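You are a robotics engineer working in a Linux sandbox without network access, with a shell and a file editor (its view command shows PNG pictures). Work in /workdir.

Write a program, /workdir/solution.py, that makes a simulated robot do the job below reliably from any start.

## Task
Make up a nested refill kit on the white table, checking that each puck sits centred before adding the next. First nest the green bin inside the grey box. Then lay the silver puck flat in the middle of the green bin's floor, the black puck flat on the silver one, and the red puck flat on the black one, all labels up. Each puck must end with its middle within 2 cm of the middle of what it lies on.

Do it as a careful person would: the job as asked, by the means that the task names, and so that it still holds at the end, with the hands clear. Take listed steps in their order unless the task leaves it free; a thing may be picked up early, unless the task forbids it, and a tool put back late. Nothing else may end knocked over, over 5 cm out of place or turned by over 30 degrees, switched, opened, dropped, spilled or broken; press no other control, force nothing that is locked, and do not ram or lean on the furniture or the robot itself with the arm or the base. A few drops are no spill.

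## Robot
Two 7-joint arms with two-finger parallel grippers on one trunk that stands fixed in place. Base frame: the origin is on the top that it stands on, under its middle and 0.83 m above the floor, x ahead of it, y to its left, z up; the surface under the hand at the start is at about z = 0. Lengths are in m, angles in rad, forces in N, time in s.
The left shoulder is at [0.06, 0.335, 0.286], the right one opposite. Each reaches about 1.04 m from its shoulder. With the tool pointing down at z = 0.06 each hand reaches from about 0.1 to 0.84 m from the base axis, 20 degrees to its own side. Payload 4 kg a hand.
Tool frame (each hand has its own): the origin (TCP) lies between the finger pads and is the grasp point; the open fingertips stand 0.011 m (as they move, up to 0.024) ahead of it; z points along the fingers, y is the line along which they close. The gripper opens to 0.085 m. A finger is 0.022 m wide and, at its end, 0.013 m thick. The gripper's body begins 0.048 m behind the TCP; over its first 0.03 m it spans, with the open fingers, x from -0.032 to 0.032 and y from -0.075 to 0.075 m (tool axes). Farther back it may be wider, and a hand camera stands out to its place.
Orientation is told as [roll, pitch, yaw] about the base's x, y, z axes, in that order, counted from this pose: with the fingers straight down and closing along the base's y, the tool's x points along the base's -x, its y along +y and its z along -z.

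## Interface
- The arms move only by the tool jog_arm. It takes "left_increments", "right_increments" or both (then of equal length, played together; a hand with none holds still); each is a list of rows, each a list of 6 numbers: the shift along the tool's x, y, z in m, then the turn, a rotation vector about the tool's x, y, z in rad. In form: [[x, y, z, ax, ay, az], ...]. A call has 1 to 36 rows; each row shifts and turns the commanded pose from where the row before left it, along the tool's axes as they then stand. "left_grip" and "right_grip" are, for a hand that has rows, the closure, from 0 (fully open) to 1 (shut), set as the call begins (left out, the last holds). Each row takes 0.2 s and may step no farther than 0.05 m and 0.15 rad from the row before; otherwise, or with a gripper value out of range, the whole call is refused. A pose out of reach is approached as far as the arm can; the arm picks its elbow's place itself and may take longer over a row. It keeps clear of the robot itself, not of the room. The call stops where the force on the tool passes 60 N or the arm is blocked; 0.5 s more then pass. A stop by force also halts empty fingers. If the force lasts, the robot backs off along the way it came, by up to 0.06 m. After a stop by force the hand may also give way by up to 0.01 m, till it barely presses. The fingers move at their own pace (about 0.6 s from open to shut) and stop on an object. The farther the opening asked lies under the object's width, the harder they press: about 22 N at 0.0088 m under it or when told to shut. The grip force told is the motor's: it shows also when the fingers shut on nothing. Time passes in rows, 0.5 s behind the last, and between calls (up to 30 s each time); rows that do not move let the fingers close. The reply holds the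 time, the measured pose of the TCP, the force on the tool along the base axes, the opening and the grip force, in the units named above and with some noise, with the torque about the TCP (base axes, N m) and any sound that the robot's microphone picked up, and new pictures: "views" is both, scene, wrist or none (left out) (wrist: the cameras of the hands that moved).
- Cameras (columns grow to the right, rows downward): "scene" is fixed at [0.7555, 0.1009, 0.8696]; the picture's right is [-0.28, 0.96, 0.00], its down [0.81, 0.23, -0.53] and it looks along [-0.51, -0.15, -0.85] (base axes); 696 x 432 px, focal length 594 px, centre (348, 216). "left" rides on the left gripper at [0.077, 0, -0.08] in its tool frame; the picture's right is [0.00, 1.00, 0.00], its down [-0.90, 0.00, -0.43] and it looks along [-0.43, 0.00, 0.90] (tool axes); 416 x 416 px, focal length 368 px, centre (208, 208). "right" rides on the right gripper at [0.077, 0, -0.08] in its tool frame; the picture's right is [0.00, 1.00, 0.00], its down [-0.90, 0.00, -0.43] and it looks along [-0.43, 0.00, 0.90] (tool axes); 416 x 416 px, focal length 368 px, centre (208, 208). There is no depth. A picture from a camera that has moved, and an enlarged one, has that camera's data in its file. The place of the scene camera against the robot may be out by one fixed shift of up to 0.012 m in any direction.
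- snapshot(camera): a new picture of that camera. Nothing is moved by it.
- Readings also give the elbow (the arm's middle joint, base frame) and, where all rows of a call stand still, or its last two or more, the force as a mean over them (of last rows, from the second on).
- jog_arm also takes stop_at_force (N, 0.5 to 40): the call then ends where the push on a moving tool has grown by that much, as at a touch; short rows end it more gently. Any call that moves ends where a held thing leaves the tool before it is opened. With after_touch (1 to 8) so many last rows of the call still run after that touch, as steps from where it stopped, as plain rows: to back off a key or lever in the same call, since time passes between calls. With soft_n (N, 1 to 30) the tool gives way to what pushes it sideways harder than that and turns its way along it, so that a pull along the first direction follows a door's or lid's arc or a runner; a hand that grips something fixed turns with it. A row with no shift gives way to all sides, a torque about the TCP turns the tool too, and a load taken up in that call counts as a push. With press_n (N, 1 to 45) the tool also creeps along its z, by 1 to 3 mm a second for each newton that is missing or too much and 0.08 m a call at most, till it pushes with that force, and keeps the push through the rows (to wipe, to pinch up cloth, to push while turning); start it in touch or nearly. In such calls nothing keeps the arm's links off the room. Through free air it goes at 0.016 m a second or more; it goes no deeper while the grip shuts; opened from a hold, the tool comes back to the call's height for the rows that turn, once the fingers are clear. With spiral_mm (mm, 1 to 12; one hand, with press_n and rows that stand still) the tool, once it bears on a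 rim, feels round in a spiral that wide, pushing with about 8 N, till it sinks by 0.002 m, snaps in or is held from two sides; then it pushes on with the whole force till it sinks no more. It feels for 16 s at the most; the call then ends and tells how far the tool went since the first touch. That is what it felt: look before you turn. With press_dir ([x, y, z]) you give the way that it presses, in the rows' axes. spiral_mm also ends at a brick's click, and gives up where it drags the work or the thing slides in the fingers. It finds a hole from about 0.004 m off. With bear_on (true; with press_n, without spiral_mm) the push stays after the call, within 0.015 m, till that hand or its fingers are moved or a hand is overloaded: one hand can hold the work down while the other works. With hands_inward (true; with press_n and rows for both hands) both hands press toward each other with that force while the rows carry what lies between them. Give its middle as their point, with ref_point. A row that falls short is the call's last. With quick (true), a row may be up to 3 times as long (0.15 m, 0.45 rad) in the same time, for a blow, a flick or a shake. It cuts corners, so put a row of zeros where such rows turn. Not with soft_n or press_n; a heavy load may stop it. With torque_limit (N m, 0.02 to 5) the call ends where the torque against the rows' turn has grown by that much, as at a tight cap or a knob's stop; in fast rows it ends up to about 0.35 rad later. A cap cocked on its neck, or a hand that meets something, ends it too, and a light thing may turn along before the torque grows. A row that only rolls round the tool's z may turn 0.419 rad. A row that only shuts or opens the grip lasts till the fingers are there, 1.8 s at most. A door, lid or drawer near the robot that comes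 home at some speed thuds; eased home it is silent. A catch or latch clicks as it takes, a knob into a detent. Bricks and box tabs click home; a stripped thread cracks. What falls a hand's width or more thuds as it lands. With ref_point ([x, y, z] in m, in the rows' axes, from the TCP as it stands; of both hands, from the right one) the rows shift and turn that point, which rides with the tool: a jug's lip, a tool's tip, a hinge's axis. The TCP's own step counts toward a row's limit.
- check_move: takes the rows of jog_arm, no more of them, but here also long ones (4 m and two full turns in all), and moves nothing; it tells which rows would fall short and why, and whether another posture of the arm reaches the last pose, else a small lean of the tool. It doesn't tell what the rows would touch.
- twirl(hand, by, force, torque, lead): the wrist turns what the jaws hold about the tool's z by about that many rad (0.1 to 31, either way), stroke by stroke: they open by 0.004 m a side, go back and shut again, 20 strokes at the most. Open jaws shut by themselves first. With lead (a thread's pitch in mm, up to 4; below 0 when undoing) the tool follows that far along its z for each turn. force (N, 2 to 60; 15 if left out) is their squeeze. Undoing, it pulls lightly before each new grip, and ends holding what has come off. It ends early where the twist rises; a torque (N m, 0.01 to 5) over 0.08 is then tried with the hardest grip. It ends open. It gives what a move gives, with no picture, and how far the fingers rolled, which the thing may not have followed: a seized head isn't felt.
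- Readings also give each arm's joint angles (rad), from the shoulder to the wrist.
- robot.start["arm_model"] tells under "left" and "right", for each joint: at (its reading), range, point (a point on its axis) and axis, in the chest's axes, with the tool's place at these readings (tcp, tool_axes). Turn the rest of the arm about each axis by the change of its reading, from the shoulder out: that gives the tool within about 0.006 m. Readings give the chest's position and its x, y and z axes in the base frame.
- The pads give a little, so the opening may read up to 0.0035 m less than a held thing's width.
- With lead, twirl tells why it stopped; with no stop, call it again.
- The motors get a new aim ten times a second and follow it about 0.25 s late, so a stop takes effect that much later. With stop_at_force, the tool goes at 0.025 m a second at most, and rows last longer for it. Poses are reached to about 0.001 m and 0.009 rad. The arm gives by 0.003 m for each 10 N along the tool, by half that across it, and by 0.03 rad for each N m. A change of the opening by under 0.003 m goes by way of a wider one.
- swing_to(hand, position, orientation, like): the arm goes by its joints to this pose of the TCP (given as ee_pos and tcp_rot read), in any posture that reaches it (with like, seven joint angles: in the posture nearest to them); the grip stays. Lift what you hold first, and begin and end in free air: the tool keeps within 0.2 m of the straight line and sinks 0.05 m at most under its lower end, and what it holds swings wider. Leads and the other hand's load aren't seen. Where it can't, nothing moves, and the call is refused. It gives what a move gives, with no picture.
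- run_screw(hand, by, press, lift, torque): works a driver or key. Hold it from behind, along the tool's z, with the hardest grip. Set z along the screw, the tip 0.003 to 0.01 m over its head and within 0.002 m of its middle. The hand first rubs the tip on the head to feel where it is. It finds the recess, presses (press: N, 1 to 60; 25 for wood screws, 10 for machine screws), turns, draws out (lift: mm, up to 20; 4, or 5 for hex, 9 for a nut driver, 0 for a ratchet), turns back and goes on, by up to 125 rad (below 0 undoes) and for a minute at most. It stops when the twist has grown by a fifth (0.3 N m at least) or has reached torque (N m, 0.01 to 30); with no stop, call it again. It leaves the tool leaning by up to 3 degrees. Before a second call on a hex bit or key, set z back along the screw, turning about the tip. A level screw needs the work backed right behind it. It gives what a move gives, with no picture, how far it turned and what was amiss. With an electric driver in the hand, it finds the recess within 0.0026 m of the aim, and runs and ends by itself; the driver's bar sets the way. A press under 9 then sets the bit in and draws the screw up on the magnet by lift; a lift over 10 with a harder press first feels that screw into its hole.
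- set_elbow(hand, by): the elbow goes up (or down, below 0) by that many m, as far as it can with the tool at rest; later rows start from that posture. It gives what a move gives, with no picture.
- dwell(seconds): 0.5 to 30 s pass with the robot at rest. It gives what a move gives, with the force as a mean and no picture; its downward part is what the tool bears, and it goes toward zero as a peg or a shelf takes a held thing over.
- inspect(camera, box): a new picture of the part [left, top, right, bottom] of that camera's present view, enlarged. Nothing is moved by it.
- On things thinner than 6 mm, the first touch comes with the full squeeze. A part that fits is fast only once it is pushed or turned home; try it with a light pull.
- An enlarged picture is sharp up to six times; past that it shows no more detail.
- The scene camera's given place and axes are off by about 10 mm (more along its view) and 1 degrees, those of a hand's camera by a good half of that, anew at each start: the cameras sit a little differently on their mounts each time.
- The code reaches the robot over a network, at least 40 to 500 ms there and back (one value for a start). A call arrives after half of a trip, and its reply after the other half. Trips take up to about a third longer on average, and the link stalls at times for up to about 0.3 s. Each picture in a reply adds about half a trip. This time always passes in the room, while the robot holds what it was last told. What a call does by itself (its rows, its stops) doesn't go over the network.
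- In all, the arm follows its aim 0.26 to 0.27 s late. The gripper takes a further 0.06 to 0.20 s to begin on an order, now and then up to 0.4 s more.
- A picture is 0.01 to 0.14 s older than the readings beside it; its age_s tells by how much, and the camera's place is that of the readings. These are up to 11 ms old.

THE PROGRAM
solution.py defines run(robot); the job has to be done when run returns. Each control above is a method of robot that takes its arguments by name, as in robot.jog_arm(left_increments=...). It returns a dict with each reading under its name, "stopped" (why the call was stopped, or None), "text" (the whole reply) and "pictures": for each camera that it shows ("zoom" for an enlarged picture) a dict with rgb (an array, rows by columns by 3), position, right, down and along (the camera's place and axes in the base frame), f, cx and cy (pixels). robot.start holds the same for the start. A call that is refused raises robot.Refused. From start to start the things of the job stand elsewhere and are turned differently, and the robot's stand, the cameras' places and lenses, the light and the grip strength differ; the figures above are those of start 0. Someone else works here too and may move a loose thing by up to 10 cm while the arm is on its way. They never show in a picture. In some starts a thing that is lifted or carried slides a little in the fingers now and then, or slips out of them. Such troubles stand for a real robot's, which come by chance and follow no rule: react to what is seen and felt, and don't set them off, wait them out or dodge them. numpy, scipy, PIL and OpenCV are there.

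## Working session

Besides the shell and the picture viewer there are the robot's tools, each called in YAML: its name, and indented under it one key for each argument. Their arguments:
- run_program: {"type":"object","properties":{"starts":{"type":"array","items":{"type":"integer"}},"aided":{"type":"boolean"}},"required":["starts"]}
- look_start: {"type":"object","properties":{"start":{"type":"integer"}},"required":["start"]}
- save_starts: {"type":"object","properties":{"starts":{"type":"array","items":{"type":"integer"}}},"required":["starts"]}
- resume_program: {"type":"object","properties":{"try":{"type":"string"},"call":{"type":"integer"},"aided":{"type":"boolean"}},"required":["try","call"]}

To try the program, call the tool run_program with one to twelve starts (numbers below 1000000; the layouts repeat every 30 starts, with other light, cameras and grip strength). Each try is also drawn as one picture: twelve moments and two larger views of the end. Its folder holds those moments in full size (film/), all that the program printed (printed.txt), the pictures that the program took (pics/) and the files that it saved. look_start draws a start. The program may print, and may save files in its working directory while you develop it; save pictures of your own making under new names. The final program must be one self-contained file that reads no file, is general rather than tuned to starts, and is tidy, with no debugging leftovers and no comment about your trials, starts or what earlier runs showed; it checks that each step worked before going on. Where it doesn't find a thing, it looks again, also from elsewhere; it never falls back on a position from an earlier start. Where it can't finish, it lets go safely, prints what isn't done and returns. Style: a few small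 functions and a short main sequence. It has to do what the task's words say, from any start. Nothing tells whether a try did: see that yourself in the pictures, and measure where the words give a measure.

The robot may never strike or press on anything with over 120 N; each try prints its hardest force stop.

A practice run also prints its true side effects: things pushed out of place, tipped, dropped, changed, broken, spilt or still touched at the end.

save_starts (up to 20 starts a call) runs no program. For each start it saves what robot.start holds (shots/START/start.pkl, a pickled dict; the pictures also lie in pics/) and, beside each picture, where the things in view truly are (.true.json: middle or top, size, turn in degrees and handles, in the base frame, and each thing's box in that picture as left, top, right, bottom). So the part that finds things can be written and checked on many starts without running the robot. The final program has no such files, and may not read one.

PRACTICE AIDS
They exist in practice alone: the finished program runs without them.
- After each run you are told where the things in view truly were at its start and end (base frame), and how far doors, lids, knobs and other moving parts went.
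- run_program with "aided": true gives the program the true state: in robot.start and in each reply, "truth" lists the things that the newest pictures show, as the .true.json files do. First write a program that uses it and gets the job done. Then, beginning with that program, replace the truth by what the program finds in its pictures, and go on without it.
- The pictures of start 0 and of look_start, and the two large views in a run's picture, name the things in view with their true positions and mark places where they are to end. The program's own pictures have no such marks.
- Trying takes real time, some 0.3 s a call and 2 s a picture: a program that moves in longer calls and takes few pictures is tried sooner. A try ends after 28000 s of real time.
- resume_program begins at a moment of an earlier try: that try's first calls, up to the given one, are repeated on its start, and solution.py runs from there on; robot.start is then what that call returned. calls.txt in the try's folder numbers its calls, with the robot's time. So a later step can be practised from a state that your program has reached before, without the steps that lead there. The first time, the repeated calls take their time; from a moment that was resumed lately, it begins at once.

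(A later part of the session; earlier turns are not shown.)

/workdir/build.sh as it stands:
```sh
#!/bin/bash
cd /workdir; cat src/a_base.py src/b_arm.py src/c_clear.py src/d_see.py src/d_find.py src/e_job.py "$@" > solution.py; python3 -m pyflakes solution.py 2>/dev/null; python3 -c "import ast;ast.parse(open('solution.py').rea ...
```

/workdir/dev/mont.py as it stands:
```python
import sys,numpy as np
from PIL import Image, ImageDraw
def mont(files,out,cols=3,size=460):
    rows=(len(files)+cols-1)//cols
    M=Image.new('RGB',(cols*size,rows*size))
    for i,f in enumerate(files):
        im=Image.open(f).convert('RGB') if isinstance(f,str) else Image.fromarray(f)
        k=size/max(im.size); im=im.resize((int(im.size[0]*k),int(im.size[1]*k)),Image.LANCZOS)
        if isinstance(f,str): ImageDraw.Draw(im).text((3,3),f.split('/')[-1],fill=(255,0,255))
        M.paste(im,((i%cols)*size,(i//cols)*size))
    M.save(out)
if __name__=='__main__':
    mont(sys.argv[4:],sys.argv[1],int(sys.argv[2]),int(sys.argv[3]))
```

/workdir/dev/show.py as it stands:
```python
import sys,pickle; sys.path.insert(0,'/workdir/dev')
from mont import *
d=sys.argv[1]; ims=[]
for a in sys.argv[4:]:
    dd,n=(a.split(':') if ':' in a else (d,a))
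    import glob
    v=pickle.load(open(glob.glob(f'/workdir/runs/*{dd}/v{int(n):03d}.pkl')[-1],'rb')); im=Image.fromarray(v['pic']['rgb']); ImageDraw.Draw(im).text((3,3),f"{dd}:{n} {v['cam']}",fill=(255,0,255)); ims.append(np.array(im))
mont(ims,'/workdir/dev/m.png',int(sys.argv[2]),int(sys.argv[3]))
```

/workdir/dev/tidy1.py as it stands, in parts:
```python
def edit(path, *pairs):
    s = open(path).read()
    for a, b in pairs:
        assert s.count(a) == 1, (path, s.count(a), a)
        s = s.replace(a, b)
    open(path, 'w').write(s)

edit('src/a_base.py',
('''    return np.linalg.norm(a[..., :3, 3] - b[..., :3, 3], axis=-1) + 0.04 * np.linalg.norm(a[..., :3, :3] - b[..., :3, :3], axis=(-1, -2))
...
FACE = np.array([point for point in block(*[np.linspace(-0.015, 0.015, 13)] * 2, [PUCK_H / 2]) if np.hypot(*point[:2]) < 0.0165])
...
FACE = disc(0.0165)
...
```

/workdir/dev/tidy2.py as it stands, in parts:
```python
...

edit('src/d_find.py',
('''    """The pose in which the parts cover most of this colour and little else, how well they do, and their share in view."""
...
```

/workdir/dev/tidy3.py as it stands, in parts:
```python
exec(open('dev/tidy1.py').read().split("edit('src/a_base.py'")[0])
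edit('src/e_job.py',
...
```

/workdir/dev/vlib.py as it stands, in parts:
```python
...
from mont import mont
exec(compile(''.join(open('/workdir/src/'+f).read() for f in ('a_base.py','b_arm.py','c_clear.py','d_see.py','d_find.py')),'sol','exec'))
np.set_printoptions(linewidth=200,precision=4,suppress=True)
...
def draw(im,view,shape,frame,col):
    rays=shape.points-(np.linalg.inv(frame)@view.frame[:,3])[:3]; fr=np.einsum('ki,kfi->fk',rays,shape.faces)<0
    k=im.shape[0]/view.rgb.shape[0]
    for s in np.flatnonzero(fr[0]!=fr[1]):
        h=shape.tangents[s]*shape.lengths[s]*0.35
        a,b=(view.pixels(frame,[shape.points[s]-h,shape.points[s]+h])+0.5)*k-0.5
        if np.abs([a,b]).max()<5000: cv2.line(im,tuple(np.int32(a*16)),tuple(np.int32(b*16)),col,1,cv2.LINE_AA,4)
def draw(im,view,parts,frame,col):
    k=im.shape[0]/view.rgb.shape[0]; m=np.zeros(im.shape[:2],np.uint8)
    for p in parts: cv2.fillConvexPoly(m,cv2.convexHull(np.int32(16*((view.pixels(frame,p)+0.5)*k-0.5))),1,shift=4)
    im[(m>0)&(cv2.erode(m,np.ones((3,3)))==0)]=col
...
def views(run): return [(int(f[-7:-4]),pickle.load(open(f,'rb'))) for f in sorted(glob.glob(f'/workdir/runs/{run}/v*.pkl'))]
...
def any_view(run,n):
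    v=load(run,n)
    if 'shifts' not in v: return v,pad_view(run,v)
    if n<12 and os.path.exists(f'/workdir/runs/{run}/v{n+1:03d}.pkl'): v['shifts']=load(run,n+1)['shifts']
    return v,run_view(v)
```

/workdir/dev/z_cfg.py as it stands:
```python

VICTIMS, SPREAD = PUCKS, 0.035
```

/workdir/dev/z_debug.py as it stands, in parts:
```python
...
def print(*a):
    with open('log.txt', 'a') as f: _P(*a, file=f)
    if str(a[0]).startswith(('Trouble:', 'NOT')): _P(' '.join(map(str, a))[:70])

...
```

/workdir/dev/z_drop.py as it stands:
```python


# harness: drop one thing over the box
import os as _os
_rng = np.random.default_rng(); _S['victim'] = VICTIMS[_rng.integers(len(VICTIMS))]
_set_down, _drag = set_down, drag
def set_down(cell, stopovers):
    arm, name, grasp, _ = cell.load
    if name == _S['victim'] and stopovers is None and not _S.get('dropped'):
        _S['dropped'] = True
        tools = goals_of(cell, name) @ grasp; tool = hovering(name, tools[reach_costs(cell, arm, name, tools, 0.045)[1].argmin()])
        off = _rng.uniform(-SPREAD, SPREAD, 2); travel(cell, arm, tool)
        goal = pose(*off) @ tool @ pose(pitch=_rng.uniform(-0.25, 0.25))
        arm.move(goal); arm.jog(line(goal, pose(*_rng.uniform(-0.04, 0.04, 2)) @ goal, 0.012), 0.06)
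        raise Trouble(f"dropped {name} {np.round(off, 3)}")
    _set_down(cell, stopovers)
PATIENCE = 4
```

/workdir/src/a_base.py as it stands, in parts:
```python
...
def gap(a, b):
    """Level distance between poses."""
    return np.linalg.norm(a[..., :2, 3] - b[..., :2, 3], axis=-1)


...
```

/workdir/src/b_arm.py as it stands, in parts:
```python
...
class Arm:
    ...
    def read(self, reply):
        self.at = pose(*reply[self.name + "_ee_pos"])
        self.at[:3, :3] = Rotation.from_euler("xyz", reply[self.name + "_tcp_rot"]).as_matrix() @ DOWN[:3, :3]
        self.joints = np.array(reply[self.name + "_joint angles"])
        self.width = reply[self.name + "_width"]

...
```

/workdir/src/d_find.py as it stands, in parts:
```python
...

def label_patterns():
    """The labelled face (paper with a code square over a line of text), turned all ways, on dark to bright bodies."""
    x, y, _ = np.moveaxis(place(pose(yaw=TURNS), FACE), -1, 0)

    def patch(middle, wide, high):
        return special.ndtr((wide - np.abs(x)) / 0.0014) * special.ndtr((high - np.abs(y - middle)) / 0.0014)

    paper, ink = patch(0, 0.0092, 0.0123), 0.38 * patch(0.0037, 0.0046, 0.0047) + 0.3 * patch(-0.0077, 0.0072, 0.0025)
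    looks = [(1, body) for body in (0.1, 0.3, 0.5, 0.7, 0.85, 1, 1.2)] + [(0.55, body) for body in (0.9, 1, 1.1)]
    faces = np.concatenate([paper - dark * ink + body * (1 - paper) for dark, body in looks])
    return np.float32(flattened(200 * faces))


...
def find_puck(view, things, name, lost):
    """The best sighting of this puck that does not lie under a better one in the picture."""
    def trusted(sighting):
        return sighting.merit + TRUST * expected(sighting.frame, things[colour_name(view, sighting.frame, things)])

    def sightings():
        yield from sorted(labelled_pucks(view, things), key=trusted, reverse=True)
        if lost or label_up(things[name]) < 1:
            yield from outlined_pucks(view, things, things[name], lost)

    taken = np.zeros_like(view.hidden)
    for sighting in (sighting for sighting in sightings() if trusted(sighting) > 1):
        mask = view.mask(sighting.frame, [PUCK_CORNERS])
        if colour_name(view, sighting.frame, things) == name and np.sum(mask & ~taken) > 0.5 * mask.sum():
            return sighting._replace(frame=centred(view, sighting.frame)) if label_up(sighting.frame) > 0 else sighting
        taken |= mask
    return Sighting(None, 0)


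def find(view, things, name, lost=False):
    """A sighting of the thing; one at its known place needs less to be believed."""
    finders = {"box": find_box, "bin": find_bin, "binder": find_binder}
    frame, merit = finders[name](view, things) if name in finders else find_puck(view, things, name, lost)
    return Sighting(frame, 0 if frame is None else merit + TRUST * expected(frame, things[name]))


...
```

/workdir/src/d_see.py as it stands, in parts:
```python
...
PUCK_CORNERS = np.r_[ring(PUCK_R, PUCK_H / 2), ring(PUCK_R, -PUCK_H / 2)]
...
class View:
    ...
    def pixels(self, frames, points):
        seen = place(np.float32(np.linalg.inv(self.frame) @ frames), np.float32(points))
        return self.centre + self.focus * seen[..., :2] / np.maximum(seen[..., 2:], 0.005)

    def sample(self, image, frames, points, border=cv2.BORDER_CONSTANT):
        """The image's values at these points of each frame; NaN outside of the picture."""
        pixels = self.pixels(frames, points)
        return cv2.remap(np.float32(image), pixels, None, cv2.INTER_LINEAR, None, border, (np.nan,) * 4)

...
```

```bash
cd /workdir && cat >> dev/t41.py <<'EOF'
print('----- not yellow')
G2=[r for r in G if r['yel']<0.03]
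for r in sorted(G2,key=lambda r:-r['m'])[:22]: print(r['run'][2:],r['n'],'z%.2f m%.2f'%(r['z'],r['m']),r['name'],r['near'],np.round(r['f'][:3,3],2),'blu%.2f gb%.2f out%.2f hid%.2f'%(r['blu'],r['gb'],r['out'],r['hid']),r['inbin'])
print('true hid',np.percentile([r['hid'] for r in T if r['m']>1],[90,99,100]), 'true far merit',np.percentile([r['m'] for r in T if r['z']>0.45 and r['hid']<0.05],[1,5,25,50]))
sheet=[]
for r in sorted(G2,key=lambda r:-r['m'])[:24]:
    v,view=any_view(r['run'],r['n']); c=view.pixels(r['f'],np.zeros((1,3)))[0]; im=v['pic']['rgb'].copy(); draw(im,view,[PUCK_CORNERS],r['f'],(255,0,255))
    im=cv2.copyMakeBorder(im,60,60,60,60,cv2.BORDER_CONSTANT); x,y=np.int32(np.clip(c,0,415))+60; sheet.append(im[y-55:y+55,x-55:x+55])
mont(sheet,'/workdir/dev/m.png',8,170)
EOF
python3 dev/t41.py | sed -n '/-----/,$p'
```

```text
----- not yellow
5_start132 21 z0.51 m1.74 black spare box [0.25 0.02 0.05] blu0.00 gb0.00 out1.09 hid0.00 True
5_start122 17 z0.32 m1.00 silver parts bin [ 0.22 -0.08  0.05] blu0.00 gb0.20 out0.71 hid0.13 True
4_start152 0 z0.51 m0.97 silver ring binder [0.58 0.26 0.01] blu0.00 gb0.00 out0.31 hid0.87 False
3_start142 21 z0.22 m0.97 black puck [ 0.26 -0.02  0.05] blu0.20 gb0.50 out0.11 hid0.00 True
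4_start145 2 z0.52 m0.91 silver puck [ 0.43 -0.13  0.01] blu0.00 gb0.00 out0.30 hid0.00 False
9_start166 2 z0.52 m0.86 silver parts bin [0.23 0.26 0.01] blu0.00 gb0.00 out0.41 hid0.00 False
5_start125 2 z0.51 m0.86 silver puck [ 0.35 -0.04  0.01] blu0.00 gb0.00 out0.29 hid0.00 False
9_start161 3 z0.50 m0.85 silver parts bin [0.47 0.71 0.01] blu0.00 gb0.00 out0.03 hid0.00 False
3_start136 0 z0.51 m0.84 silver ring binder [0.56 0.28 0.01] blu0.04 gb0.02 out0.25 hid0.56 False
5_start126 29 z0.52 m0.84 silver first green parts bin [ 0.25 -0.    0.04] blu0.00 gb0.20 out0.60 hid0.00 True
9_start167 1 z0.51 m0.83 silver spray bottle trigger [ 0.34 -0.75  0.01] blu0.00 gb0.00 out0.22 hid0.39 False
2_start127 11 z0.33 m0.82 black cross screwdriver [ 0.41 -0.18  0.01] blu0.00 gb0.00 out0.06 hid0.59 False
5_start132 20 z0.51 m0.81 silver puck [0.36 0.09 0.01] blu0.00 gb0.00 out0.02 hid0.26 False
9_start161 54 z0.18 m0.81 red spare box [0.23 0.48 0.02] blu0.00 gb0.02 out0.89 hid0.00 True
4_start145 2 z0.52 m0.80 silver spare box [0.4  0.13 0.01] blu0.00 gb0.00 out0.28 hid0.00 False
2_start131 33 z0.18 m0.80 red puck [0.24 0.47 0.01] blu0.00 gb0.06 out0.89 hid0.00 False
4_start144 3 z0.49 m0.80 silver puck [0.61 0.72 0.01] blu0.00 gb0.00 out0.03 hid0.00 False
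5_start126 2 z0.52 m0.80 silver puck [ 0.2  -0.05  0.01] blu0.00 gb0.00 out0.43 hid0.00 False
5_start129 2 z0.52 m0.80 silver spare box [0.39 0.2  0.01] blu0.00 gb0.00 out0.47 hid0.00 False
9_start165 27 z0.21 m0.80 red first green parts bin [0.13 0.1  0.02] blu0.00 gb0.02 out0.86 hid0.00 True
5_start130 2 z0.50 m0.80 silver spare box [0.43 0.09 0.01] blu0.00 gb0.00 out0.45 hid0.00 False
5_start139 18 z0.51 m0.79 black puck [0.42 0.12 0.01] blu0.00 gb0.00 out0.12 hid0.04 False
true hid [0.     0.4171 0.7954] true far merit [0.79   1.0125 1.5019 1.9535]
```

View /workdir/dev/m.png

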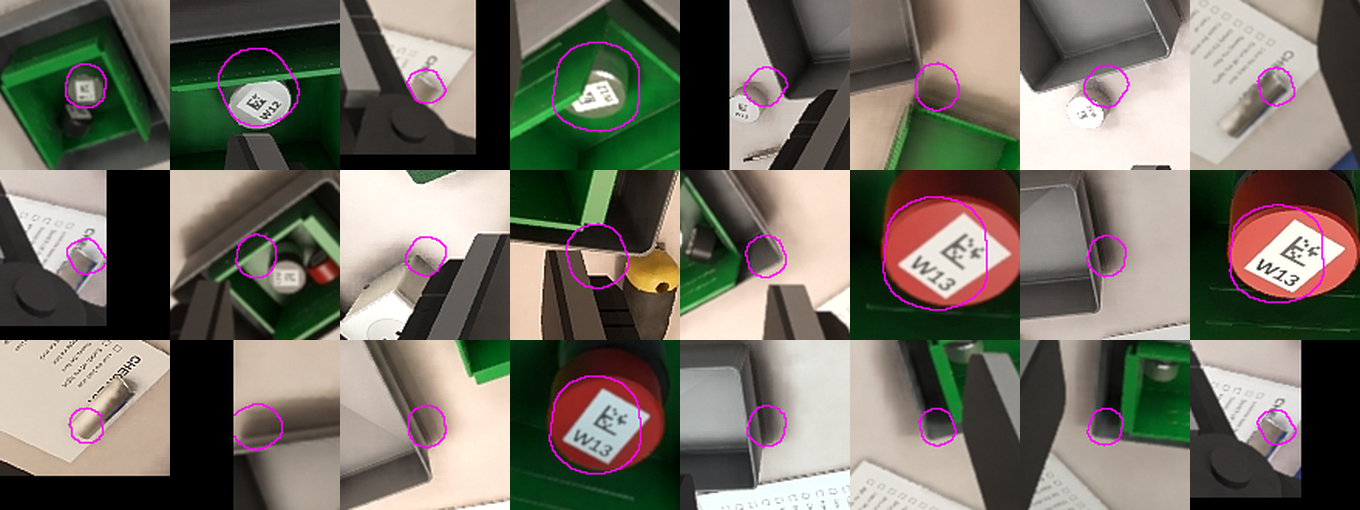

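```bash
cd /workdir && cat > dev/tidy4.py <<'EOF'
exec(open('dev/tidy1.py').read().split("edit('src/a_base.py'")[0])
edit('src/d_find.py',
('''def label_patterns():
''', '''def yellowish(view, frame):
    """Whether a puck's face in this pose shows yellow: hand tools have some, the pucks none."""
    red, green, blue = view.sample(view.rgb, frame[None], FACE, cv2.BORDER_REPLICATE)[0].T
    return np.mean((green > 1.4 * blue + 15) & (red > green)) > 0.03


def label_patterns():
'''),
('''    for sighting in (sighting for sighting in sightings() if trusted(sighting) > 1):
''', '''    for sighting in (each for each in sightings() if trusted(each) > 1 and not yellowish(view, each.frame)):
'''))
EOF
python3 dev/tidy4.py && cat > dev/t42.py <<'EOF'
exec(open('/workdir/dev/vlib.py').read())
for n in (2,31,33,35,39,42,44,48,49):
    v,view=any_view('019_start161',n); f,m=find(view,v['known'],'red',n>2); print(n,None if f is None else np.round(f[:3,3],3),round(m,2))
EOF
export OMP_NUM_THREADS=1 OPENBLAS_NUM_THREADS=1; python3 dev/t42.py; timeout 500 python3 dev/t30.py | cut -c1-900
```

```text
2 None 0
31 None 0
33 None 0
35 None 0
39 None 0
42 [0.041 0.224 0.01 ] 1.01
44 None 0
48 [0.04  0.224 0.01 ] 2.07
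49 [0.043 0.223 0.01 ] 2.73
0 67 ok 65
  attitude 90:20 z0.16 red t0 u-1 d2[ 0.31 -0.4   0.01]
  missed 35:34 z0.21 red t0 uNone d9000
90 36 ok 33
  attitude 90:29 z0.50 red t90 u1 d13[ 0.38 -0.44  0.01]
  missed 93:21 z0.52 black t90 uNone d9000 | 93:35 z0.52 black t90 uNone d9000
180 36 ok 33
  attitude 
  missed 90:44 z0.16 silver t180 uNone d9000
ghosts 90:33 z0.32 black t90 u0 d423[ 0.5  -0.49  0.02] | 90:34 z0.50 black t90 u0 d329[ 0.56 -0.34  0.02] | 93:21 z0.52 silver t180 u1 d194[0.41 0.02 0.01] | 93:35 z0.52 silver t180 u1 d193[0.41 0.02 0.01] | 35:39 z0.28 silver t0 u0 d312[ 0.06 -0.29  0.02] | 60:5 z0.33 silver t0 u0 d391[0.35 0.22 0.04] | 96:2 z0.52 black t0 u0 d433[0.22 0.35 0.02] | 96:3 z0.52 silver t0 u0 d520[0.16 0.33 0.02] | 104:1 z0.51 black t0 u0 d638[ 0.56 -0.36  0.02]
```

```bash
cd /workdir && python3 dev/show.py 019_start162 3 416 019_start162:$(ls runs/019_start162/v*.pkl | tail -1 | sed 's/.*v0*\([0-9]*\).pkl/\1/') 019_start165:$(ls runs/019_start165/v*.pkl | tail -1 | sed 's/.*v0*\([0-9]*\).pkl/\1/') 019_start161:54; tail -8 runs/019_start162/log.txt | head -3; tail -7 runs/019_start165/log.txt | head -2
```

```text
  v25 z0.17 bin m4.1 at [0.266 0.029 0.004] up1 err [ 0. -1.  0.] tilt 0
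release red [-0. -1. -0.] 0.0378
  v26 z0.18 red m2.7 at [0.267 0.045 0.054] up1 err [ 1. -1. -0.] tilt 0
release red [ 1. -2. -1.] 0.0374
  v27 z0.21 red m2.8 at [0.168 0.104 0.054] up1 err [ 2.  1. -0.] tilt 0
```

View /workdir/dev/m.png

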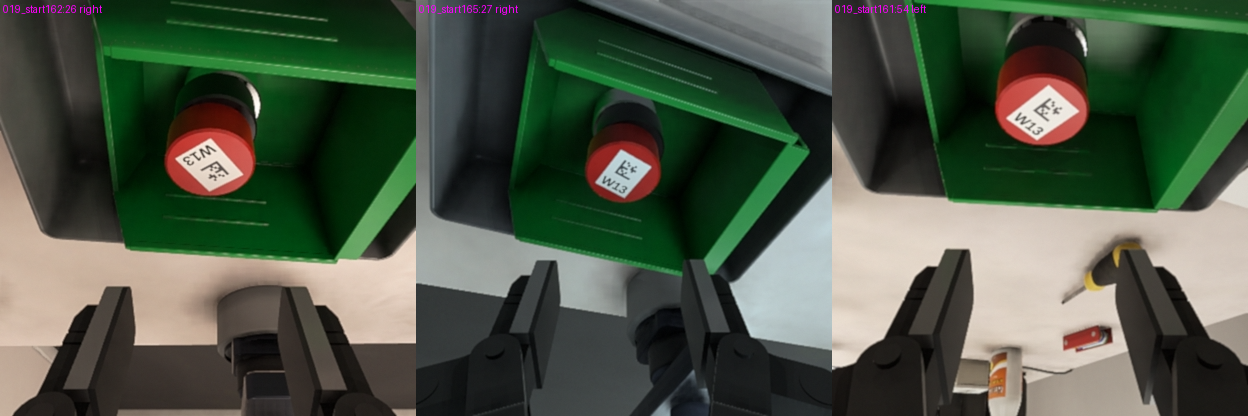

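```bash
cd /workdir && export OMP_NUM_THREADS=1 OPENBLAS_NUM_THREADS=1; sed "s#/workdir/src/#/workdir/dev/src_before_tidy/#" dev/vlib.py > dev/vlib_old.py; sed "s#dev/vlib.py#dev/vlib_old.py#" dev/t30.py > dev/t30_old.py; timeout 500 python3 dev/t30_old.py | cut -c1-900; ./build.sh dev/z_debug.py dev/z_cfg.py dev/z_drop.py
```

```text
0 67 ok 65
  attitude 90:20 z0.16 red t0 u-1 d2[ 0.31 -0.4   0.01]
  missed 35:34 z0.21 red t0 uNone d9000
90 36 ok 33
  attitude 90:29 z0.50 red t90 u1 d13[ 0.38 -0.44  0.01]
  missed 93:21 z0.52 black t90 uNone d9000 | 93:35 z0.52 black t90 uNone d9000
180 36 ok 32
  attitude 
  missed 90:44 z0.16 silver t180 uNone d9000
ghosts 90:33 z0.32 black t90 u0 d423[ 0.5  -0.49  0.02] | 90:34 z0.50 black t90 u0 d329[ 0.56 -0.34  0.02] | 93:21 z0.52 silver t180 u1 d194[0.41 0.02 0.01] | 93:35 z0.52 silver t180 u1 d193[0.41 0.02 0.01] | 93:36 z0.52 red t180 u1 d312[ 0.56 -0.37  0.01] | 35:39 z0.28 silver t0 u0 d312[ 0.06 -0.29  0.02] | 60:5 z0.33 silver t0 u0 d391[0.35 0.22 0.04] | 96:2 z0.52 black t0 u0 d433[0.22 0.35 0.02] | 96:3 z0.52 silver t0 u0 d520[0.16 0.33 0.02] | 104:1 z0.51 black t0 u0 d638[ 0.56 -0.36  0.02]
 1480  8656 70263 solution.py
```

run_program:
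  starts: [168,169,170,171,172,173,174,175,176,177,178,179]
  aided: true

```text
start 168: the program ran to its end; ended at 529 s after 202 calls; force stops 0; side effects: black puck was dropped, not set down; picture: runs/020_start168/film.png
truly, at the start (base frame, m): parts bin middle [0.28, 0.433, 0.036], turned -35.0 degrees; spare box top [0.322, 0.088, 0.004], turned -76.0 degrees; puck middle [0.4, -0.084, 0.01], turned 27.0 degrees; first green parts bin top [0.279, 0.434, 0.003], turned -35.0 degrees; puck middle [0.107, 0.003, 0.01], turned 125.0 degrees; puck middle [0.358, -0.394, 0.01], turned 60.0 degrees; ring binder middle [0.55, 0.4, 0.159], turned -90.0 degrees; cross screwdriver middle [0.51, -0.19, 0.015], turned -84.0 degrees; parts box middle [0.322, 0.088, 0.03], turned -76.0 degrees; clipboard middle [0.61, 0.16, 0.009], turned 0.0 degrees
truly, at the end (base frame, m): parts bin middle [0.336, 0.093, 0.04], turned 17.0 degrees; spare box top [0.322, 0.088, 0.004], turned -76.0 degrees; puck middle [0.329, 0.09, 0.017], turned -22.0 degrees; first green parts bin top [0.335, 0.092, 0.007], turned 17.0 degrees; puck middle [0.327, 0.088, 0.036], turned 29.0 degrees; puck middle [0.325, 0.088, 0.054], turned 30.0 degrees
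Trouble: dropped black [ 0.014 -0.007]
Trouble: the black was out of the fingers' reach

start 169: the program ran to its end; ended at 586 s after 206 calls; force stops 0; side effects: red puck was dropped, not set down; picture: runs/020_start169/film.png
truly, at the start (base frame, m): parts bin middle [0.246, 0.39, 0.036], turned 115.0 degrees; spare box top [0.283, 0.096, 0.004], turned -131.0 degrees; puck middle [0.325, -0.258, 0.01], turned 81.0 degrees; first green parts bin top [0.246, 0.389, 0.003], turned 115.0 degrees; puck middle [0.205, -0.065, 0.01], turned 111.0 degrees; puck middle [0.297, -0.324, 0.01], turned -76.0 degrees; cross screwdriver middle [0.51, -0.122, 0.015], turned -84.0 degrees; ring binder middle [0.55, 0.45, 0.159], turned -90.0 degrees; parts box middle [0.283, 0.096, 0.03], turned -131.0 degrees; clipboard middle [0.61, 0.228, 0.009], turned 0.0 degrees; hex key set middle [0.55, -0.45, 0.014], turned -100.0 degrees
truly, at the end (base frame, m): parts bin middle [0.292, 0.093, 0.04], turned -42.0 degrees; spare box top [0.283, 0.096, 0.004], turned -131.0 degrees; puck middle [0.284, 0.1, 0.017], turned 98.0 degrees; first green parts bin top [0.291, 0.093, 0.007], turned -42.0 degrees; puck middle [0.284, 0.098, 0.036], turned 122.0 degrees; puck middle [0.284, 0.098, 0.054], turned 42.0 degrees; spray bottle trigger middle [0.47, -0.633, 0.225], turned to -0.0 degrees (shut 0.0, open 20.0)
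truly, parts that move: spray bottle trigger turns from 0 (shut) to 20 (open) degrees: -0 at the start, -0 to -0 on the way, -0 at the end
Trouble: dropped red [ 0.023 -0.016]
Trouble: the red was out of the fingers' reach
Trouble: the red was out of the fingers' reach

start 170: the program ran to its end; ended at 445 s after 175 calls; force stops 0; side effects: spare box was pushed out of place; red puck was dropped, not set down; red puck doesn't lie flat; picture: runs/020_start170/film.png
truly, at the start (base frame, m): parts bin middle [0.193, 0.276, 0.036], turned 75.0 degrees; spare box top [0.382, 0.07, 0.004], turned -93.0 degrees; puck middle [0.351, -0.126, 0.01], turned 112.0 degrees; first green parts bin top [0.192, 0.275, 0.003], turned 75.0 degrees; puck middle [0.182, -0.164, 0.01], turned -86.0 degrees; puck middle [0.289, -0.474, 0.01], turned -146.0 degrees; cross screwdriver middle [0.51, -0.205, 0.015], turned -84.0 degrees; parts box middle [0.382, 0.07, 0.03], turned -93.0 degrees; hex key set middle [0.55, -0.5, 0.014], turned -100.0 degrees; ring binder middle [0.55, 0.4, 0.159], turned -90.0 degrees; clipboard middle [0.61, 0.145, 0.009], turned 0.0 degrees
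truly, at the end (base frame, m): parts bin middle [0.339, 0.144, 0.04], turned -5.0 degrees; spare box top [0.349, 0.132, 0.004], turned -95.0 degrees; puck middle [0.201, 0.072, 0.01], turned -176.0 degrees; first green parts bin top [0.338, 0.144, 0.007], turned -5.0 degrees; puck middle [0.399, -0.11, 0.01], turned -74.0 degrees
Trouble: the red is not in the fingers
Trouble: dropped red [ 0.009 -0.006]
Trouble: the red was out of the fingers' reach
Trouble: the red was out of the fingers' reach
Trouble: the red was out of the fingers' reach
Trouble: the red was out of the fingers' reach
NOT DONE: the bin does not sit on the box.
NOT DONE: the silver does not sit on the bin.
NOT DONE: the black does not sit on the silver.
NOT DONE: the red does not sit on the black.

start 171: the program ran to its end; ended at 473 s after 198 calls; force stops 0; side effects: none; picture: runs/020_start171/film.png
truly, at the start (base frame, m): parts bin middle [0.288, 0.27, 0.036], turned 170.0 degrees; spare box top [0.174, -0.002, 0.004], turned -92.0 degrees; puck middle [0.438, -0.092, 0.01], turned 35.0 degrees; first green parts bin top [0.288, 0.27, 0.003], turned 170.0 degrees; puck middle [0.343, 0.075, 0.01], turned 95.0 degrees; puck middle [0.37, -0.2, 0.01], turned 42.0 degrees; cross screwdriver middle [0.553, -0.2, 0.015], turned -84.0 degrees; ring binder middle [0.55, 0.45, 0.159], turned -90.0 degrees; parts box middle [0.174, -0.002, 0.03], turned -92.0 degrees; clipboard middle [0.653, 0.15, 0.009], turned 0.0 degrees
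truly, at the end (base frame, m): parts bin middle [0.169, -0.022, 0.04], turned -2.0 degrees; puck middle [0.159, -0.029, 0.035], turned -38.0 degrees; puck middle [0.158, -0.028, 0.054], turned 123.0 degrees; spray bottle trigger middle [0.47, -0.633, 0.225], turned to -0.0 degrees (shut 0.0, open 20.0)
truly, parts that move: spray bottle trigger turns from 0 (shut) to 20 (open) degrees: -0 at the start, -0 to -0 on the way, -0 at the end
Trouble: dropped silver [-0.02  -0.016]
Trouble: the silver was out of the fingers' reach
Trouble: the black no longer sits
Trouble: the black was out of the fingers' reach
Trouble: the black no longer sits
Trouble: the black was out of the fingers' reach

start 172: the program ran to its end; ended at 625 s after 236 calls; force stops 0; side effects: black puck was dropped, not set down; picture: runs/020_start172/film.png
truly, at the start (base frame, m): parts bin middle [0.277, 0.306, 0.036], turned 26.0 degrees; spare box top [0.293, 0.012, 0.004], turned -79.0 degrees; puck middle [0.419, -0.169, 0.01], turned -146.0 degrees; first green parts bin top [0.277, 0.305, 0.003], turned 26.0 degrees; puck middle [0.175, -0.112, 0.01], turned -12.0 degrees; puck middle [0.338, -0.208, 0.01], turned -31.0 degrees; cross screwdriver middle [0.559, -0.2, 0.015], turned -84.0 degrees; ring binder middle [0.55, 0.45, 0.159], turned -90.0 degrees; parts box middle [0.293, 0.012, 0.03], turned -79.0 degrees; clipboard middle [0.659, 0.15, 0.009], turned 0.0 degrees
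truly, at the end (base frame, m): parts bin middle [0.301, 0.014, 0.04], turned 13.0 degrees; spare box top [0.293, 0.012, 0.004], turned -79.0 degrees; puck middle [0.292, 0.012, 0.017], turned -72.0 degrees; first green parts bin top [0.3, 0.014, 0.007], turned 13.0 degrees; puck middle [0.292, 0.01, 0.036], turned -117.0 degrees; puck middle [0.291, 0.01, 0.054], turned 29.0 degrees; spray bottle trigger middle [0.47, -0.633, 0.225], turned to -0.0 degrees (shut 0.0, open 20.0)
truly, parts that move: spray bottle trigger turns from 0 (shut) to 20 (open) degrees: -0 at the start, -0 to -0 on the way, -0 at the end
Trouble: the silver is not in the fingers
Trouble: the silver cannot be taken as planned
Trouble: dropped black [ 0.03  -0.009]
Trouble: the black was out of the fingers' reach
Trouble: the black was out of the fingers' reach
Trouble: stopped in row 7 (left hand): the held thing left the tool; t
Trouble: the black is not in the fingers

start 173: the program ran to its end; ended at 410 s after 171 calls; force stops 0; side effects: spare box was pushed out of place; red puck was dropped, not set down; red puck doesn't lie flat; picture: runs/020_start173/film.png
truly, at the start (base frame, m): parts bin middle [0.301, 0.335, 0.036], turned 0.0 degrees; spare box top [0.169, 0.065, 0.004], turned -153.0 degrees; puck middle [0.403, -0.207, 0.01], turned -147.0 degrees; first green parts bin top [0.3, 0.335, 0.003], turned 0.0 degrees; puck middle [0.294, -0.393, 0.01], turned -134.0 degrees; puck middle [0.385, -0.416, 0.01], turned 52.0 degrees; cross screwdriver middle [0.51, -0.195, 0.015], turned -84.0 degrees; hex key set middle [0.55, -0.5, 0.014], turned -100.0 degrees; parts box middle [0.169, 0.065, 0.03], turned -153.0 degrees; ring binder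 middle [0.55, 0.4, 0.159], turned -90.0 degrees
truly, at the end (base frame, m): parts bin middle [0.266, 0.031, 0.04], turned 106.0 degrees; puck middle [0.399, 0.051, 0.01], turned -171.0 degrees; puck middle [0.339, 0.151, 0.01], turned -163.0 degrees
truly, parts that move: spray bottle trigger turns from 0 (shut) to 20 (open) degrees: -0 at the start, -0 to -0 on the way, -0 at the end
Trouble: the silver is not in the fingers
Trouble: dropped red [-0.014 -0.008]
Trouble: the red was out of the fingers' reach
Trouble: the red was out of the fingers' reach
Trouble: the red was out of the fingers' reach
Trouble: the red was out of the fingers' reach
NOT DONE: the bin does not sit on the box.
NOT DONE: the silver does not sit on the bin.
NOT DONE: the black does not sit on the silver.
NOT DONE: the red does not sit on the black.

start 174: the program ran to its end; ended at 374 s after 144 calls; force stops 0; side effects: none; picture: runs/020_start174/film.png
truly, at the start (base frame, m): parts bin middle [0.185, 0.724, 0.036], turned -29.0 degrees; spare box top [0.2, 0.479, 0.004], turned -88.0 degrees; puck middle [0.43, 0.467, 0.01], turned -97.0 degrees; first green parts bin top [0.184, 0.724, 0.003], turned -29.0 degrees; puck middle [0.182, 0.28, 0.01], turned 74.0 degrees; puck middle [0.279, 0.168, 0.01], turned -52.0 degrees; spray bottle middle [0.47, -0.22, 0.135], turned -90.0 degrees; hex key set middle [0.55, 0.0, 0.014], turned -100.0 degrees; parts box middle [0.2, 0.479, 0.03], turned -88.0 degrees; sponge middle [0.28, -0.23, 0.016]; cross screwdriver middle [0.472, 0.25, 0.015], turned -84.0 degrees
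truly, at the end (base frame, m): parts bin middle [0.201, 0.479, 0.04], turned 2.0 degrees; spare box top [0.2, 0.479, 0.004], turned -88.0 degrees; puck middle [0.191, 0.478, 0.017], turned -81.0 degrees; first green parts bin top [0.2, 0.479, 0.007], turned 2.0 degrees; puck middle [0.191, 0.476, 0.036], turned -163.0 degrees; puck middle [0.194, 0.473, 0.054], turned 58.0 degrees; parts box middle [0.2, 0.479, 0.03], turned -88.0 degrees; spray bottle middle [0.47, -0.22, 0.135], turned -90.0 degrees; sponge middle [0.28, -0.23, 0.016]
truly, parts that move: spray bottle trigger turns from 0 (shut) to 20 (open) degrees: -0 at the start, -0 to -0 on the way, -0 at the end
Trouble: dropped silver [ 0.032 -0.001]
Trouble: the silver is not where it was
Trouble: the silver was out of the fingers' reach
Trouble: the silver cannot be taken as planned
Trouble: the silver was out of the fingers' reach

start 175: the program ran to its end; ended at 319 s after 122 calls; force stops 0; side effects: none; picture: runs/020_start175/film.png
truly, at the start (base frame, m): parts bin middle [0.213, 0.303, 0.036], turned -7.0 degrees; spare box top [0.355, 0.025, 0.004], turned 175.0 degrees; puck middle [0.442, -0.16, 0.01], turned 57.0 degrees; puck middle [0.2, -0.068, 0.01], turned -67.0 degrees; puck middle [0.346, -0.221, 0.01], turned 90.0 degrees; clipboard middle [0.61, 0.249, 0.009], turned 0.0 degrees; ring binder middle [0.55, 0.5, 0.159], turned -90.0 degrees; parts box middle [0.355, 0.025, 0.03], turned 175.0 degrees; cross screwdriver middle [0.51, -0.101, 0.015], turned -84.0 degrees
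truly, at the end (base frame, m): parts bin middle [0.356, 0.02, 0.04], turned -96.0 degrees; spare box top [0.355, 0.025, 0.004], turned 175.0 degrees; puck middle [0.356, 0.03, 0.017], turned -97.0 degrees; first green parts bin top [0.357, 0.021, 0.007], turned -96.0 degrees; puck middle [0.359, 0.031, 0.036], turned -31.0 degrees; puck middle [0.362, 0.032, 0.054], turned 91.0 degrees; spray bottle trigger middle [0.47, -0.583, 0.225], turned to -0.0 degrees (shut 0.0, open 20.0)
truly, parts that move: spray bottle trigger turns from 0 (shut) to 20 (open) degrees: -0 at the start, -0 to -0 on the way, -0 at the end
Trouble: the bin was moved
Trouble: dropped silver [-0.02  -0.014]
Trouble: the silver was out of the fingers' reach

start 176: the program ran to its end; ended at 494 s after 171 calls; force stops 0; side effects: black puck was dropped, not set down; picture: runs/020_start176/film.png
truly, at the start (base frame, m): parts bin middle [0.267, 0.332, 0.036], turned 82.0 degrees; spare box top [0.202, 0.114, 0.004], turned -92.0 degrees; puck middle [0.262, -0.039, 0.01], turned -142.0 degrees; first green parts bin top [0.267, 0.332, 0.003], turned 82.0 degrees; puck middle [0.051, 0.094, 0.01], turned -89.0 degrees; puck middle [0.203, -0.166, 0.01], turned 71.0 degrees; ring binder middle [0.5, 0.5, 0.159], turned -90.0 degrees; clipboard middle [0.452, 0.2, 0.009], turned 0.0 degrees; cross screwdriver middle [0.352, -0.15, 0.015], turned -84.0 degrees; parts box middle [0.202, 0.114, 0.03], turned -92.0 degrees
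truly, at the end (base frame, m): parts bin middle [0.208, 0.119, 0.04], turned -4.0 degrees; spare box top [0.202, 0.114, 0.004], turned -92.0 degrees; puck middle [0.198, 0.117, 0.017], turned -77.0 degrees; first green parts bin top [0.207, 0.119, 0.007], turned -4.0 degrees; puck middle [0.195, 0.118, 0.036], turned -169.0 degrees; puck middle [0.195, 0.117, 0.054], turned 115.0 degrees; spray bottle trigger middle [0.42, -0.583, 0.225], turned to -0.0 degrees (shut 0.0, open 20.0); ring binder middle [0.5, 0.5, 0.159], turned -90.0 degrees
truly, parts that move: spray bottle trigger turns from 0 (shut) to 20 (open) degrees: -0 at the start, -0 to -0 on the way, -0 at the end
Trouble: dropped black [0.004 0.023]
Trouble: the black was out of the fingers' reach

start 177: the program ran to its end; ended at 777 s after 285 calls; force stops 0; side effects: none; picture: runs/020_start177/film.png
truly, at the start (base frame, m): parts bin middle [0.363, 0.282, 0.036], turned -96.0 degrees; spare box top [0.198, 0.036, 0.004], turned 13.0 degrees; puck middle [0.533, -0.243, 0.01], turned 142.0 degrees; first green parts bin top [0.363, 0.283, 0.003], turned -96.0 degrees; puck middle [0.121, -0.239, 0.01], turned -68.0 degrees; puck middle [0.255, -0.3, 0.01], turned 132.0 degrees; cross screwdriver middle [0.446, -0.2, 0.015], turned -84.0 degrees; parts box middle [0.198, 0.036, 0.03], turned 13.0 degrees; clipboard middle [0.546, 0.15, 0.009], turned 0.0 degrees; spray bottle trigger middle [0.47, -0.633, 0.225], turned to -0.0 degrees (shut 0.0, open 20.0); ring binder middle [0.55, 0.45, 0.159], turned -90.0 degrees; hex key set middle [0.55, -0.45, 0.014], turned -100.0 degrees
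truly, at the end (base frame, m): parts bin middle [0.167, 0.044, 0.04], turned -72.0 degrees; puck middle [0.16, 0.051, 0.036], turned -32.0 degrees; puck middle [0.165, 0.055, 0.054], turned -178.0 degrees; spray bottle trigger middle [0.47, -0.633, 0.225], turned to -0.0 degrees (shut 0.0, open 20.0)
truly, parts that move: spray bottle trigger turns from 0 (shut) to 20 (open) degrees: -0 at the start, -0 to -0 on the way, -0 at the end
Trouble: the bin is not in the fingers
Trouble: dropped red [ 0.006 -0.018]
Trouble: the red was out of the fingers' reach
Trouble: the red was out of the fingers' reach
Trouble: the red was out of the fingers' reach
Trouble: the red cannot be taken as planned

start 178: the program ran to its end; ended at 322 s after 115 calls; force stops 0; side effects: none; picture: runs/020_start178/film.png
truly, at the start (base frame, m): parts bin middle [0.168, 0.569, 0.036], turned 72.0 degrees; puck middle [0.394, 0.002, 0.01], turned -121.0 degrees; first green parts bin top [0.167, 0.569, 0.003], turned 72.0 degrees; puck middle [0.257, 0.142, 0.01], turned 146.0 degrees; puck middle [0.315, -0.238, 0.01], turned -47.0 degrees; cross screwdriver middle [0.51, 0.033, 0.015], turned -84.0 degrees; parts box middle [0.226, 0.313, 0.03], turned 169.0 degrees
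truly, at the end (base frame, m): parts bin middle [0.223, 0.314, 0.04], turned 79.0 degrees; spare box top [0.226, 0.313, 0.004], turned 169.0 degrees; first green parts bin top [0.223, 0.314, 0.007], turned 79.0 degrees; puck middle [0.224, 0.304, 0.036], turned -159.0 degrees; puck middle [0.225, 0.303, 0.054], turned -85.0 degrees; spray bottle trigger middle [0.47, -0.483, 0.225], turned to -0.0 degrees (shut 0.0, open 20.0); spray bottle middle [0.47, -0.52, 0.135], turned -90.0 degrees; parts box middle [0.226, 0.313, 0.03], turned 169.0 degrees; sponge middle [0.28, -0.53, 0.016]
truly, parts that move: spray bottle trigger turns from 0 (shut) to 20 (open) degrees: -0 at the start, -0 to -0 on the way, -0 at the end
Trouble: dropped silver [ 0.014 -0.004]
Trouble: the red is not in the fingers

start 179: the program ran to its end; ended at 637 s after 244 calls; force stops 0; side effects: none; picture: runs/020_start179/film.png
truly, at the start (base frame, m): parts bin middle [0.306, 0.491, 0.036], turned -65.0 degrees; spare box top [0.31, 0.216, 0.004], turned -166.0 degrees; puck middle [0.443, -0.119, 0.01], turned 164.0 degrees; first green parts bin top [0.305, 0.492, 0.003], turned -65.0 degrees; puck middle [0.032, -0.087, 0.01], turned -95.0 degrees; puck middle [0.306, -0.416, 0.01], turned -86.0 degrees; cross screwdriver middle [0.51, -0.137, 0.015], turned -84.0 degrees; parts box middle [0.31, 0.216, 0.03], turned -166.0 degrees; ring binder middle [0.55, 0.45, 0.159], turned -90.0 degrees; clipboard middle [0.61, 0.213, 0.009], turned 0.0 degrees
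truly, at the end (base frame, m): parts bin middle [0.315, 0.213, 0.04], turned -77.0 degrees; spare box top [0.31, 0.216, 0.004], turned -166.0 degrees; puck middle [0.314, 0.222, 0.017], turned 147.0 degrees; first green parts bin top [0.315, 0.213, 0.007], turned -77.0 degrees; puck middle [0.313, 0.22, 0.036], turned -2.0 degrees; puck middle [0.315, 0.223, 0.054], turned -11.0 degrees; spray bottle trigger middle [0.47, -0.633, 0.225], turned to -0.0 degrees (shut 0.0, open 20.0)
truly, parts that move: spray bottle trigger turns from 0 (shut) to 20 (open) degrees: -0 at the start, -0 to -0 on the way, -0 at the end
Trouble: dropped silver [0.032 0.018]
Trouble: the silver was out of the fingers' reach
Trouble: the silver cannot be taken as planned
Trouble: stopped in row 18 (right hand): the held thing left the tool;
```

```bash
cd /workdir && cat > dev/t43.py <<'EOF'
exec(open('/workdir/dev/vlib.py').read())
for run in sys.argv[1:]:
    last=None
    for n,v in views(run):
        b=v['out'].get('box')
        if b is not None and (last is None or gap(b,last)>0.003): print(run,n,'call',v['call'],np.round(b[:2,3],3),'held',v['held']); last=b
EOF
python3 dev/t43.py 020_start170 020_start173 020_start171 020_start177; for n in 170 173; do echo == $n; sed -n '/dropped/,$p' runs/020_start$n/log.txt | grep -v "bin m\|sits\|NOT" | cut -c1-130 | head -48; done
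```

```text
020_start170 0 call 4 [0.382 0.07 ] held None
020_start170 37 call 151 [0.367 0.092] held None
020_start170 39 call 163 [0.355 0.11 ] held None
020_start173 0 call 4 [0.169 0.065] held None
020_start173 34 call 135 [0.176 0.064] held None
020_start173 36 call 147 [0.203 0.057] held None
020_start173 38 call 159 [0.228 0.048] held None
020_start171 0 call 4 [ 0.174 -0.002] held None
020_start171 47 call 179 [ 0.173 -0.011] held None
020_start177 0 call 4 [0.198 0.036] held None
020_start177 37 call 149 [0.178 0.043] held None
== 170
Trouble: dropped red [ 0.009 -0.006]
  v28 z0.34 red m1.0 at [0.403 0.039 0.026] up0 err [-1.  1.  0.] tilt 90
plan black right cost 6.4 w 0.046 pitch -8 to [0.198 0.071 0.027] t=242.9 call 102
  v29 z0.23 black m2.8 at [0.366 0.076 0.036] up1 err [0. 0. 0.] tilt 0
  v30 z0.20 black m2.8 at [0.366 0.076 0.036] up1 err [0. 0. 0.] tilt 0
release black [ 2. -1. -4.] 0.0381
  v31 z0.23 black m2.7 at [ 0.4   -0.109  0.01 ] up1 err [1. 1. 0.] tilt 0
plan silver right cost 6.3 w 0.046 pitch -8 to [0.199 0.072 0.027] t=281.7 call 115
  v32 z0.23 silver m2.6 at [0.369 0.076 0.017] up1 err [0. 2. 0.] tilt 0
  v33 z0.18 silver m2.4 at [0.369 0.076 0.017] up1 err [0. 2. 0.] tilt 0
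release silver [ 1.  2. -1.] 0.0377
  v34 z0.23 silver m2.5 at [0.199 0.073 0.009] up1 err [-2.  1. -0.] tilt 0
drag red up0 in bin [ 0.03  -0.031  0.022] call 129
  rub [-0.018  0.031] went [-0.018  0.031 -0.003]
Trouble: the red was out of the fingers' reach
  v35 z0.34 box m2.7 at [0.386 0.071 0.   ] up1 err [ 4. -0.  0.] tilt None
  v36 z0.34 red m1.0 at [0.406 0.048 0.023] up0 err [-0.  1. -3.] tilt 90
drag red up0 in bin [ 0.032 -0.032  0.019] call 141
  rub [-0.019  0.032] went [-0.019  0.032 -0.   ]
Trouble: the red was out of the fingers' reach
  v37 z0.34 box m2.1 at [0.367 0.094 0.   ] up1 err [-0.  2.  0.] tilt None
  v38 z0.34 red m1.7 at [0.388 0.071 0.023] up0 err [-2.  1. -3.] tilt 90
drag red up0 in bin [ 0.029 -0.032  0.019] call 153
  rub [-0.021  0.031] went [-0.021  0.031 -0.   ]
Trouble: the red was out of the fingers' reach
  v39 z0.34 box m2.7 at [0.358 0.11  0.   ] up1 err [3. 0. 0.] tilt None
  v40 z0.34 red m1.7 at [0.371 0.092 0.023] up0 err [-5.  4. -3.] tilt 90
drag red up0 in bin [ 0.025 -0.029  0.019] call 165
  rub [-0.034  0.024] went [-0.035  0.024 -0.008]
Trouble: the red was out of the fingers' reach
T 444.7
== 173
Trouble: dropped red [-0.014 -0.008]
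  v27 z0.34 red m1.0 at [0.121 0.077 0.023] up0 err [-1. -2. -2.] tilt 90
plan black right cost 6.2 w 0.046 pitch -8 to [0.342 0.03  0.027] t=212.1 call 98
  v28 z0.22 black m2.7 at [0.169 0.054 0.036] up1 err [ 0. -1.  0.] tilt 0
  v29 z0.20 black m2.7 at [0.17  0.055 0.036] up1 err [ 1. -0.  0.] tilt 0
release black [-1. -0. -0.] 0.0379
  v30 z0.22 black m2.7 at [0.339 0.15  0.01 ] up1 err [ 0. -1.  0.] tilt 0
plan silver right cost 6.0 w 0.046 pitch 0 to [0.4   0.05  0.026] t=247.6 call 112
  v31 z0.24 silver m2.3 at [0.169 0.056 0.017] up1 err [ 1. -0.  0.] tilt 0
  v32 z0.19 silver m1.6 at [0.169 0.056 0.017] up1 err [1. 0. 0.] tilt 0
release silver [ 0.  0. -1.] 0.038
  v33 z0.24 silver m2.2 at [0.399 0.05  0.01 ] up1 err [ 0. -1.  0.] tilt 0
drag red up0 in bin [0.03  0.033 0.019] call 125
  rub [ 0.037 -0.003] went [ 0.037 -0.004 -0.   ]
Trouble: the red was out of the fingers' reach
  v34 z0.34 box m3.1 at [0.176 0.063 0.   ] up1 err [ 0. -1.  0.] tilt None
  v35 z0.33 red m1.7 at [0.148 0.076 0.026] up0 err [ 0. -2.  0.] tilt 90
drag red up0 in bin [0.031 0.029 0.022] call 137
  rub [ 0.033 -0.007] went [ 0.033 -0.006 -0.   ]
Trouble: the red was out of the fingers' reach
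  v36 z0.33 box m2.4 at [0.203 0.055 0.   ] up1 err [ 0. -2.  0.] tilt None
  v37 z0.33 red m1.7 at [0.178 0.068 0.026] up0 err [ 1. -1. -0.] tilt 90
drag red up0 in bin [0.03  0.028 0.022] call 149
  rub [ 0.033 -0.009] went [ 0.032 -0.008 -0.   ]
Trouble: the red was out of the fingers' reach
  v38 z0.34 box m2.4 at [0.228 0.047 0.   ] up1 err [ 0. -1.  0.] tilt None
  v39 z0.33 red m1.7 at [0.203 0.06  0.026] up0 err [ 0. -2.  0.] tilt 90
drag red up0 in bin [0.031 0.028 0.022] call 161
  rub [ 0.032 -0.01 ] went [ 0.032 -0.011 -0.   ]
Trouble: the red was out of the fingers' reach
T 409.5
```

```bash
cd /workdir && cat > dev/crop3.py <<'EOF'
exec(open('/workdir/dev/vlib.py').read())
S=[]
for a in sys.argv[1:]:
    run,n=a.split(':'); v,view=any_view(run,int(n)); c=view.pixels(v['out'].get('bin',v['known']['bin']),np.array([[0,0,0.03]]))[0]; im=cv2.copyMakeBorder(v['pic']['rgb'],130,130,130,130,cv2.BORDER_CONSTANT); x,y=np.int32(np.clip(c,0,415))+130
    S.append(np.uint8(255*(im[y-125:y+125,x-125:x+125]/255)**0.75))
mont(S,'/workdir/dev/m.png',min(4,len(S)),400)
EOF
python3 dev/crop3.py 020_start170:28 020_start170:36 020_start173:27 020_start173:35; grep -n "" runs/020_start173/calls.txt | sed -n 138,150p | cut -c1-330
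```

```text
138:138 324.8 s jog_arm
139:139 326.2 s jog_arm
140:140 329.8 s jog_arm
141:141 333.0 s jog_arm
142:142 334.3 s jog_arm
143:143 335.7 s jog_arm
144:144 337.3 s dwell
145:145 338.1 s jog_arm
146:146 340.4 s jog_arm
147:147 340.5 s snapshot
148:148 344.3 s jog_arm
149:149 344.4 s snapshot
150:150 358.2 s jog_arm
```

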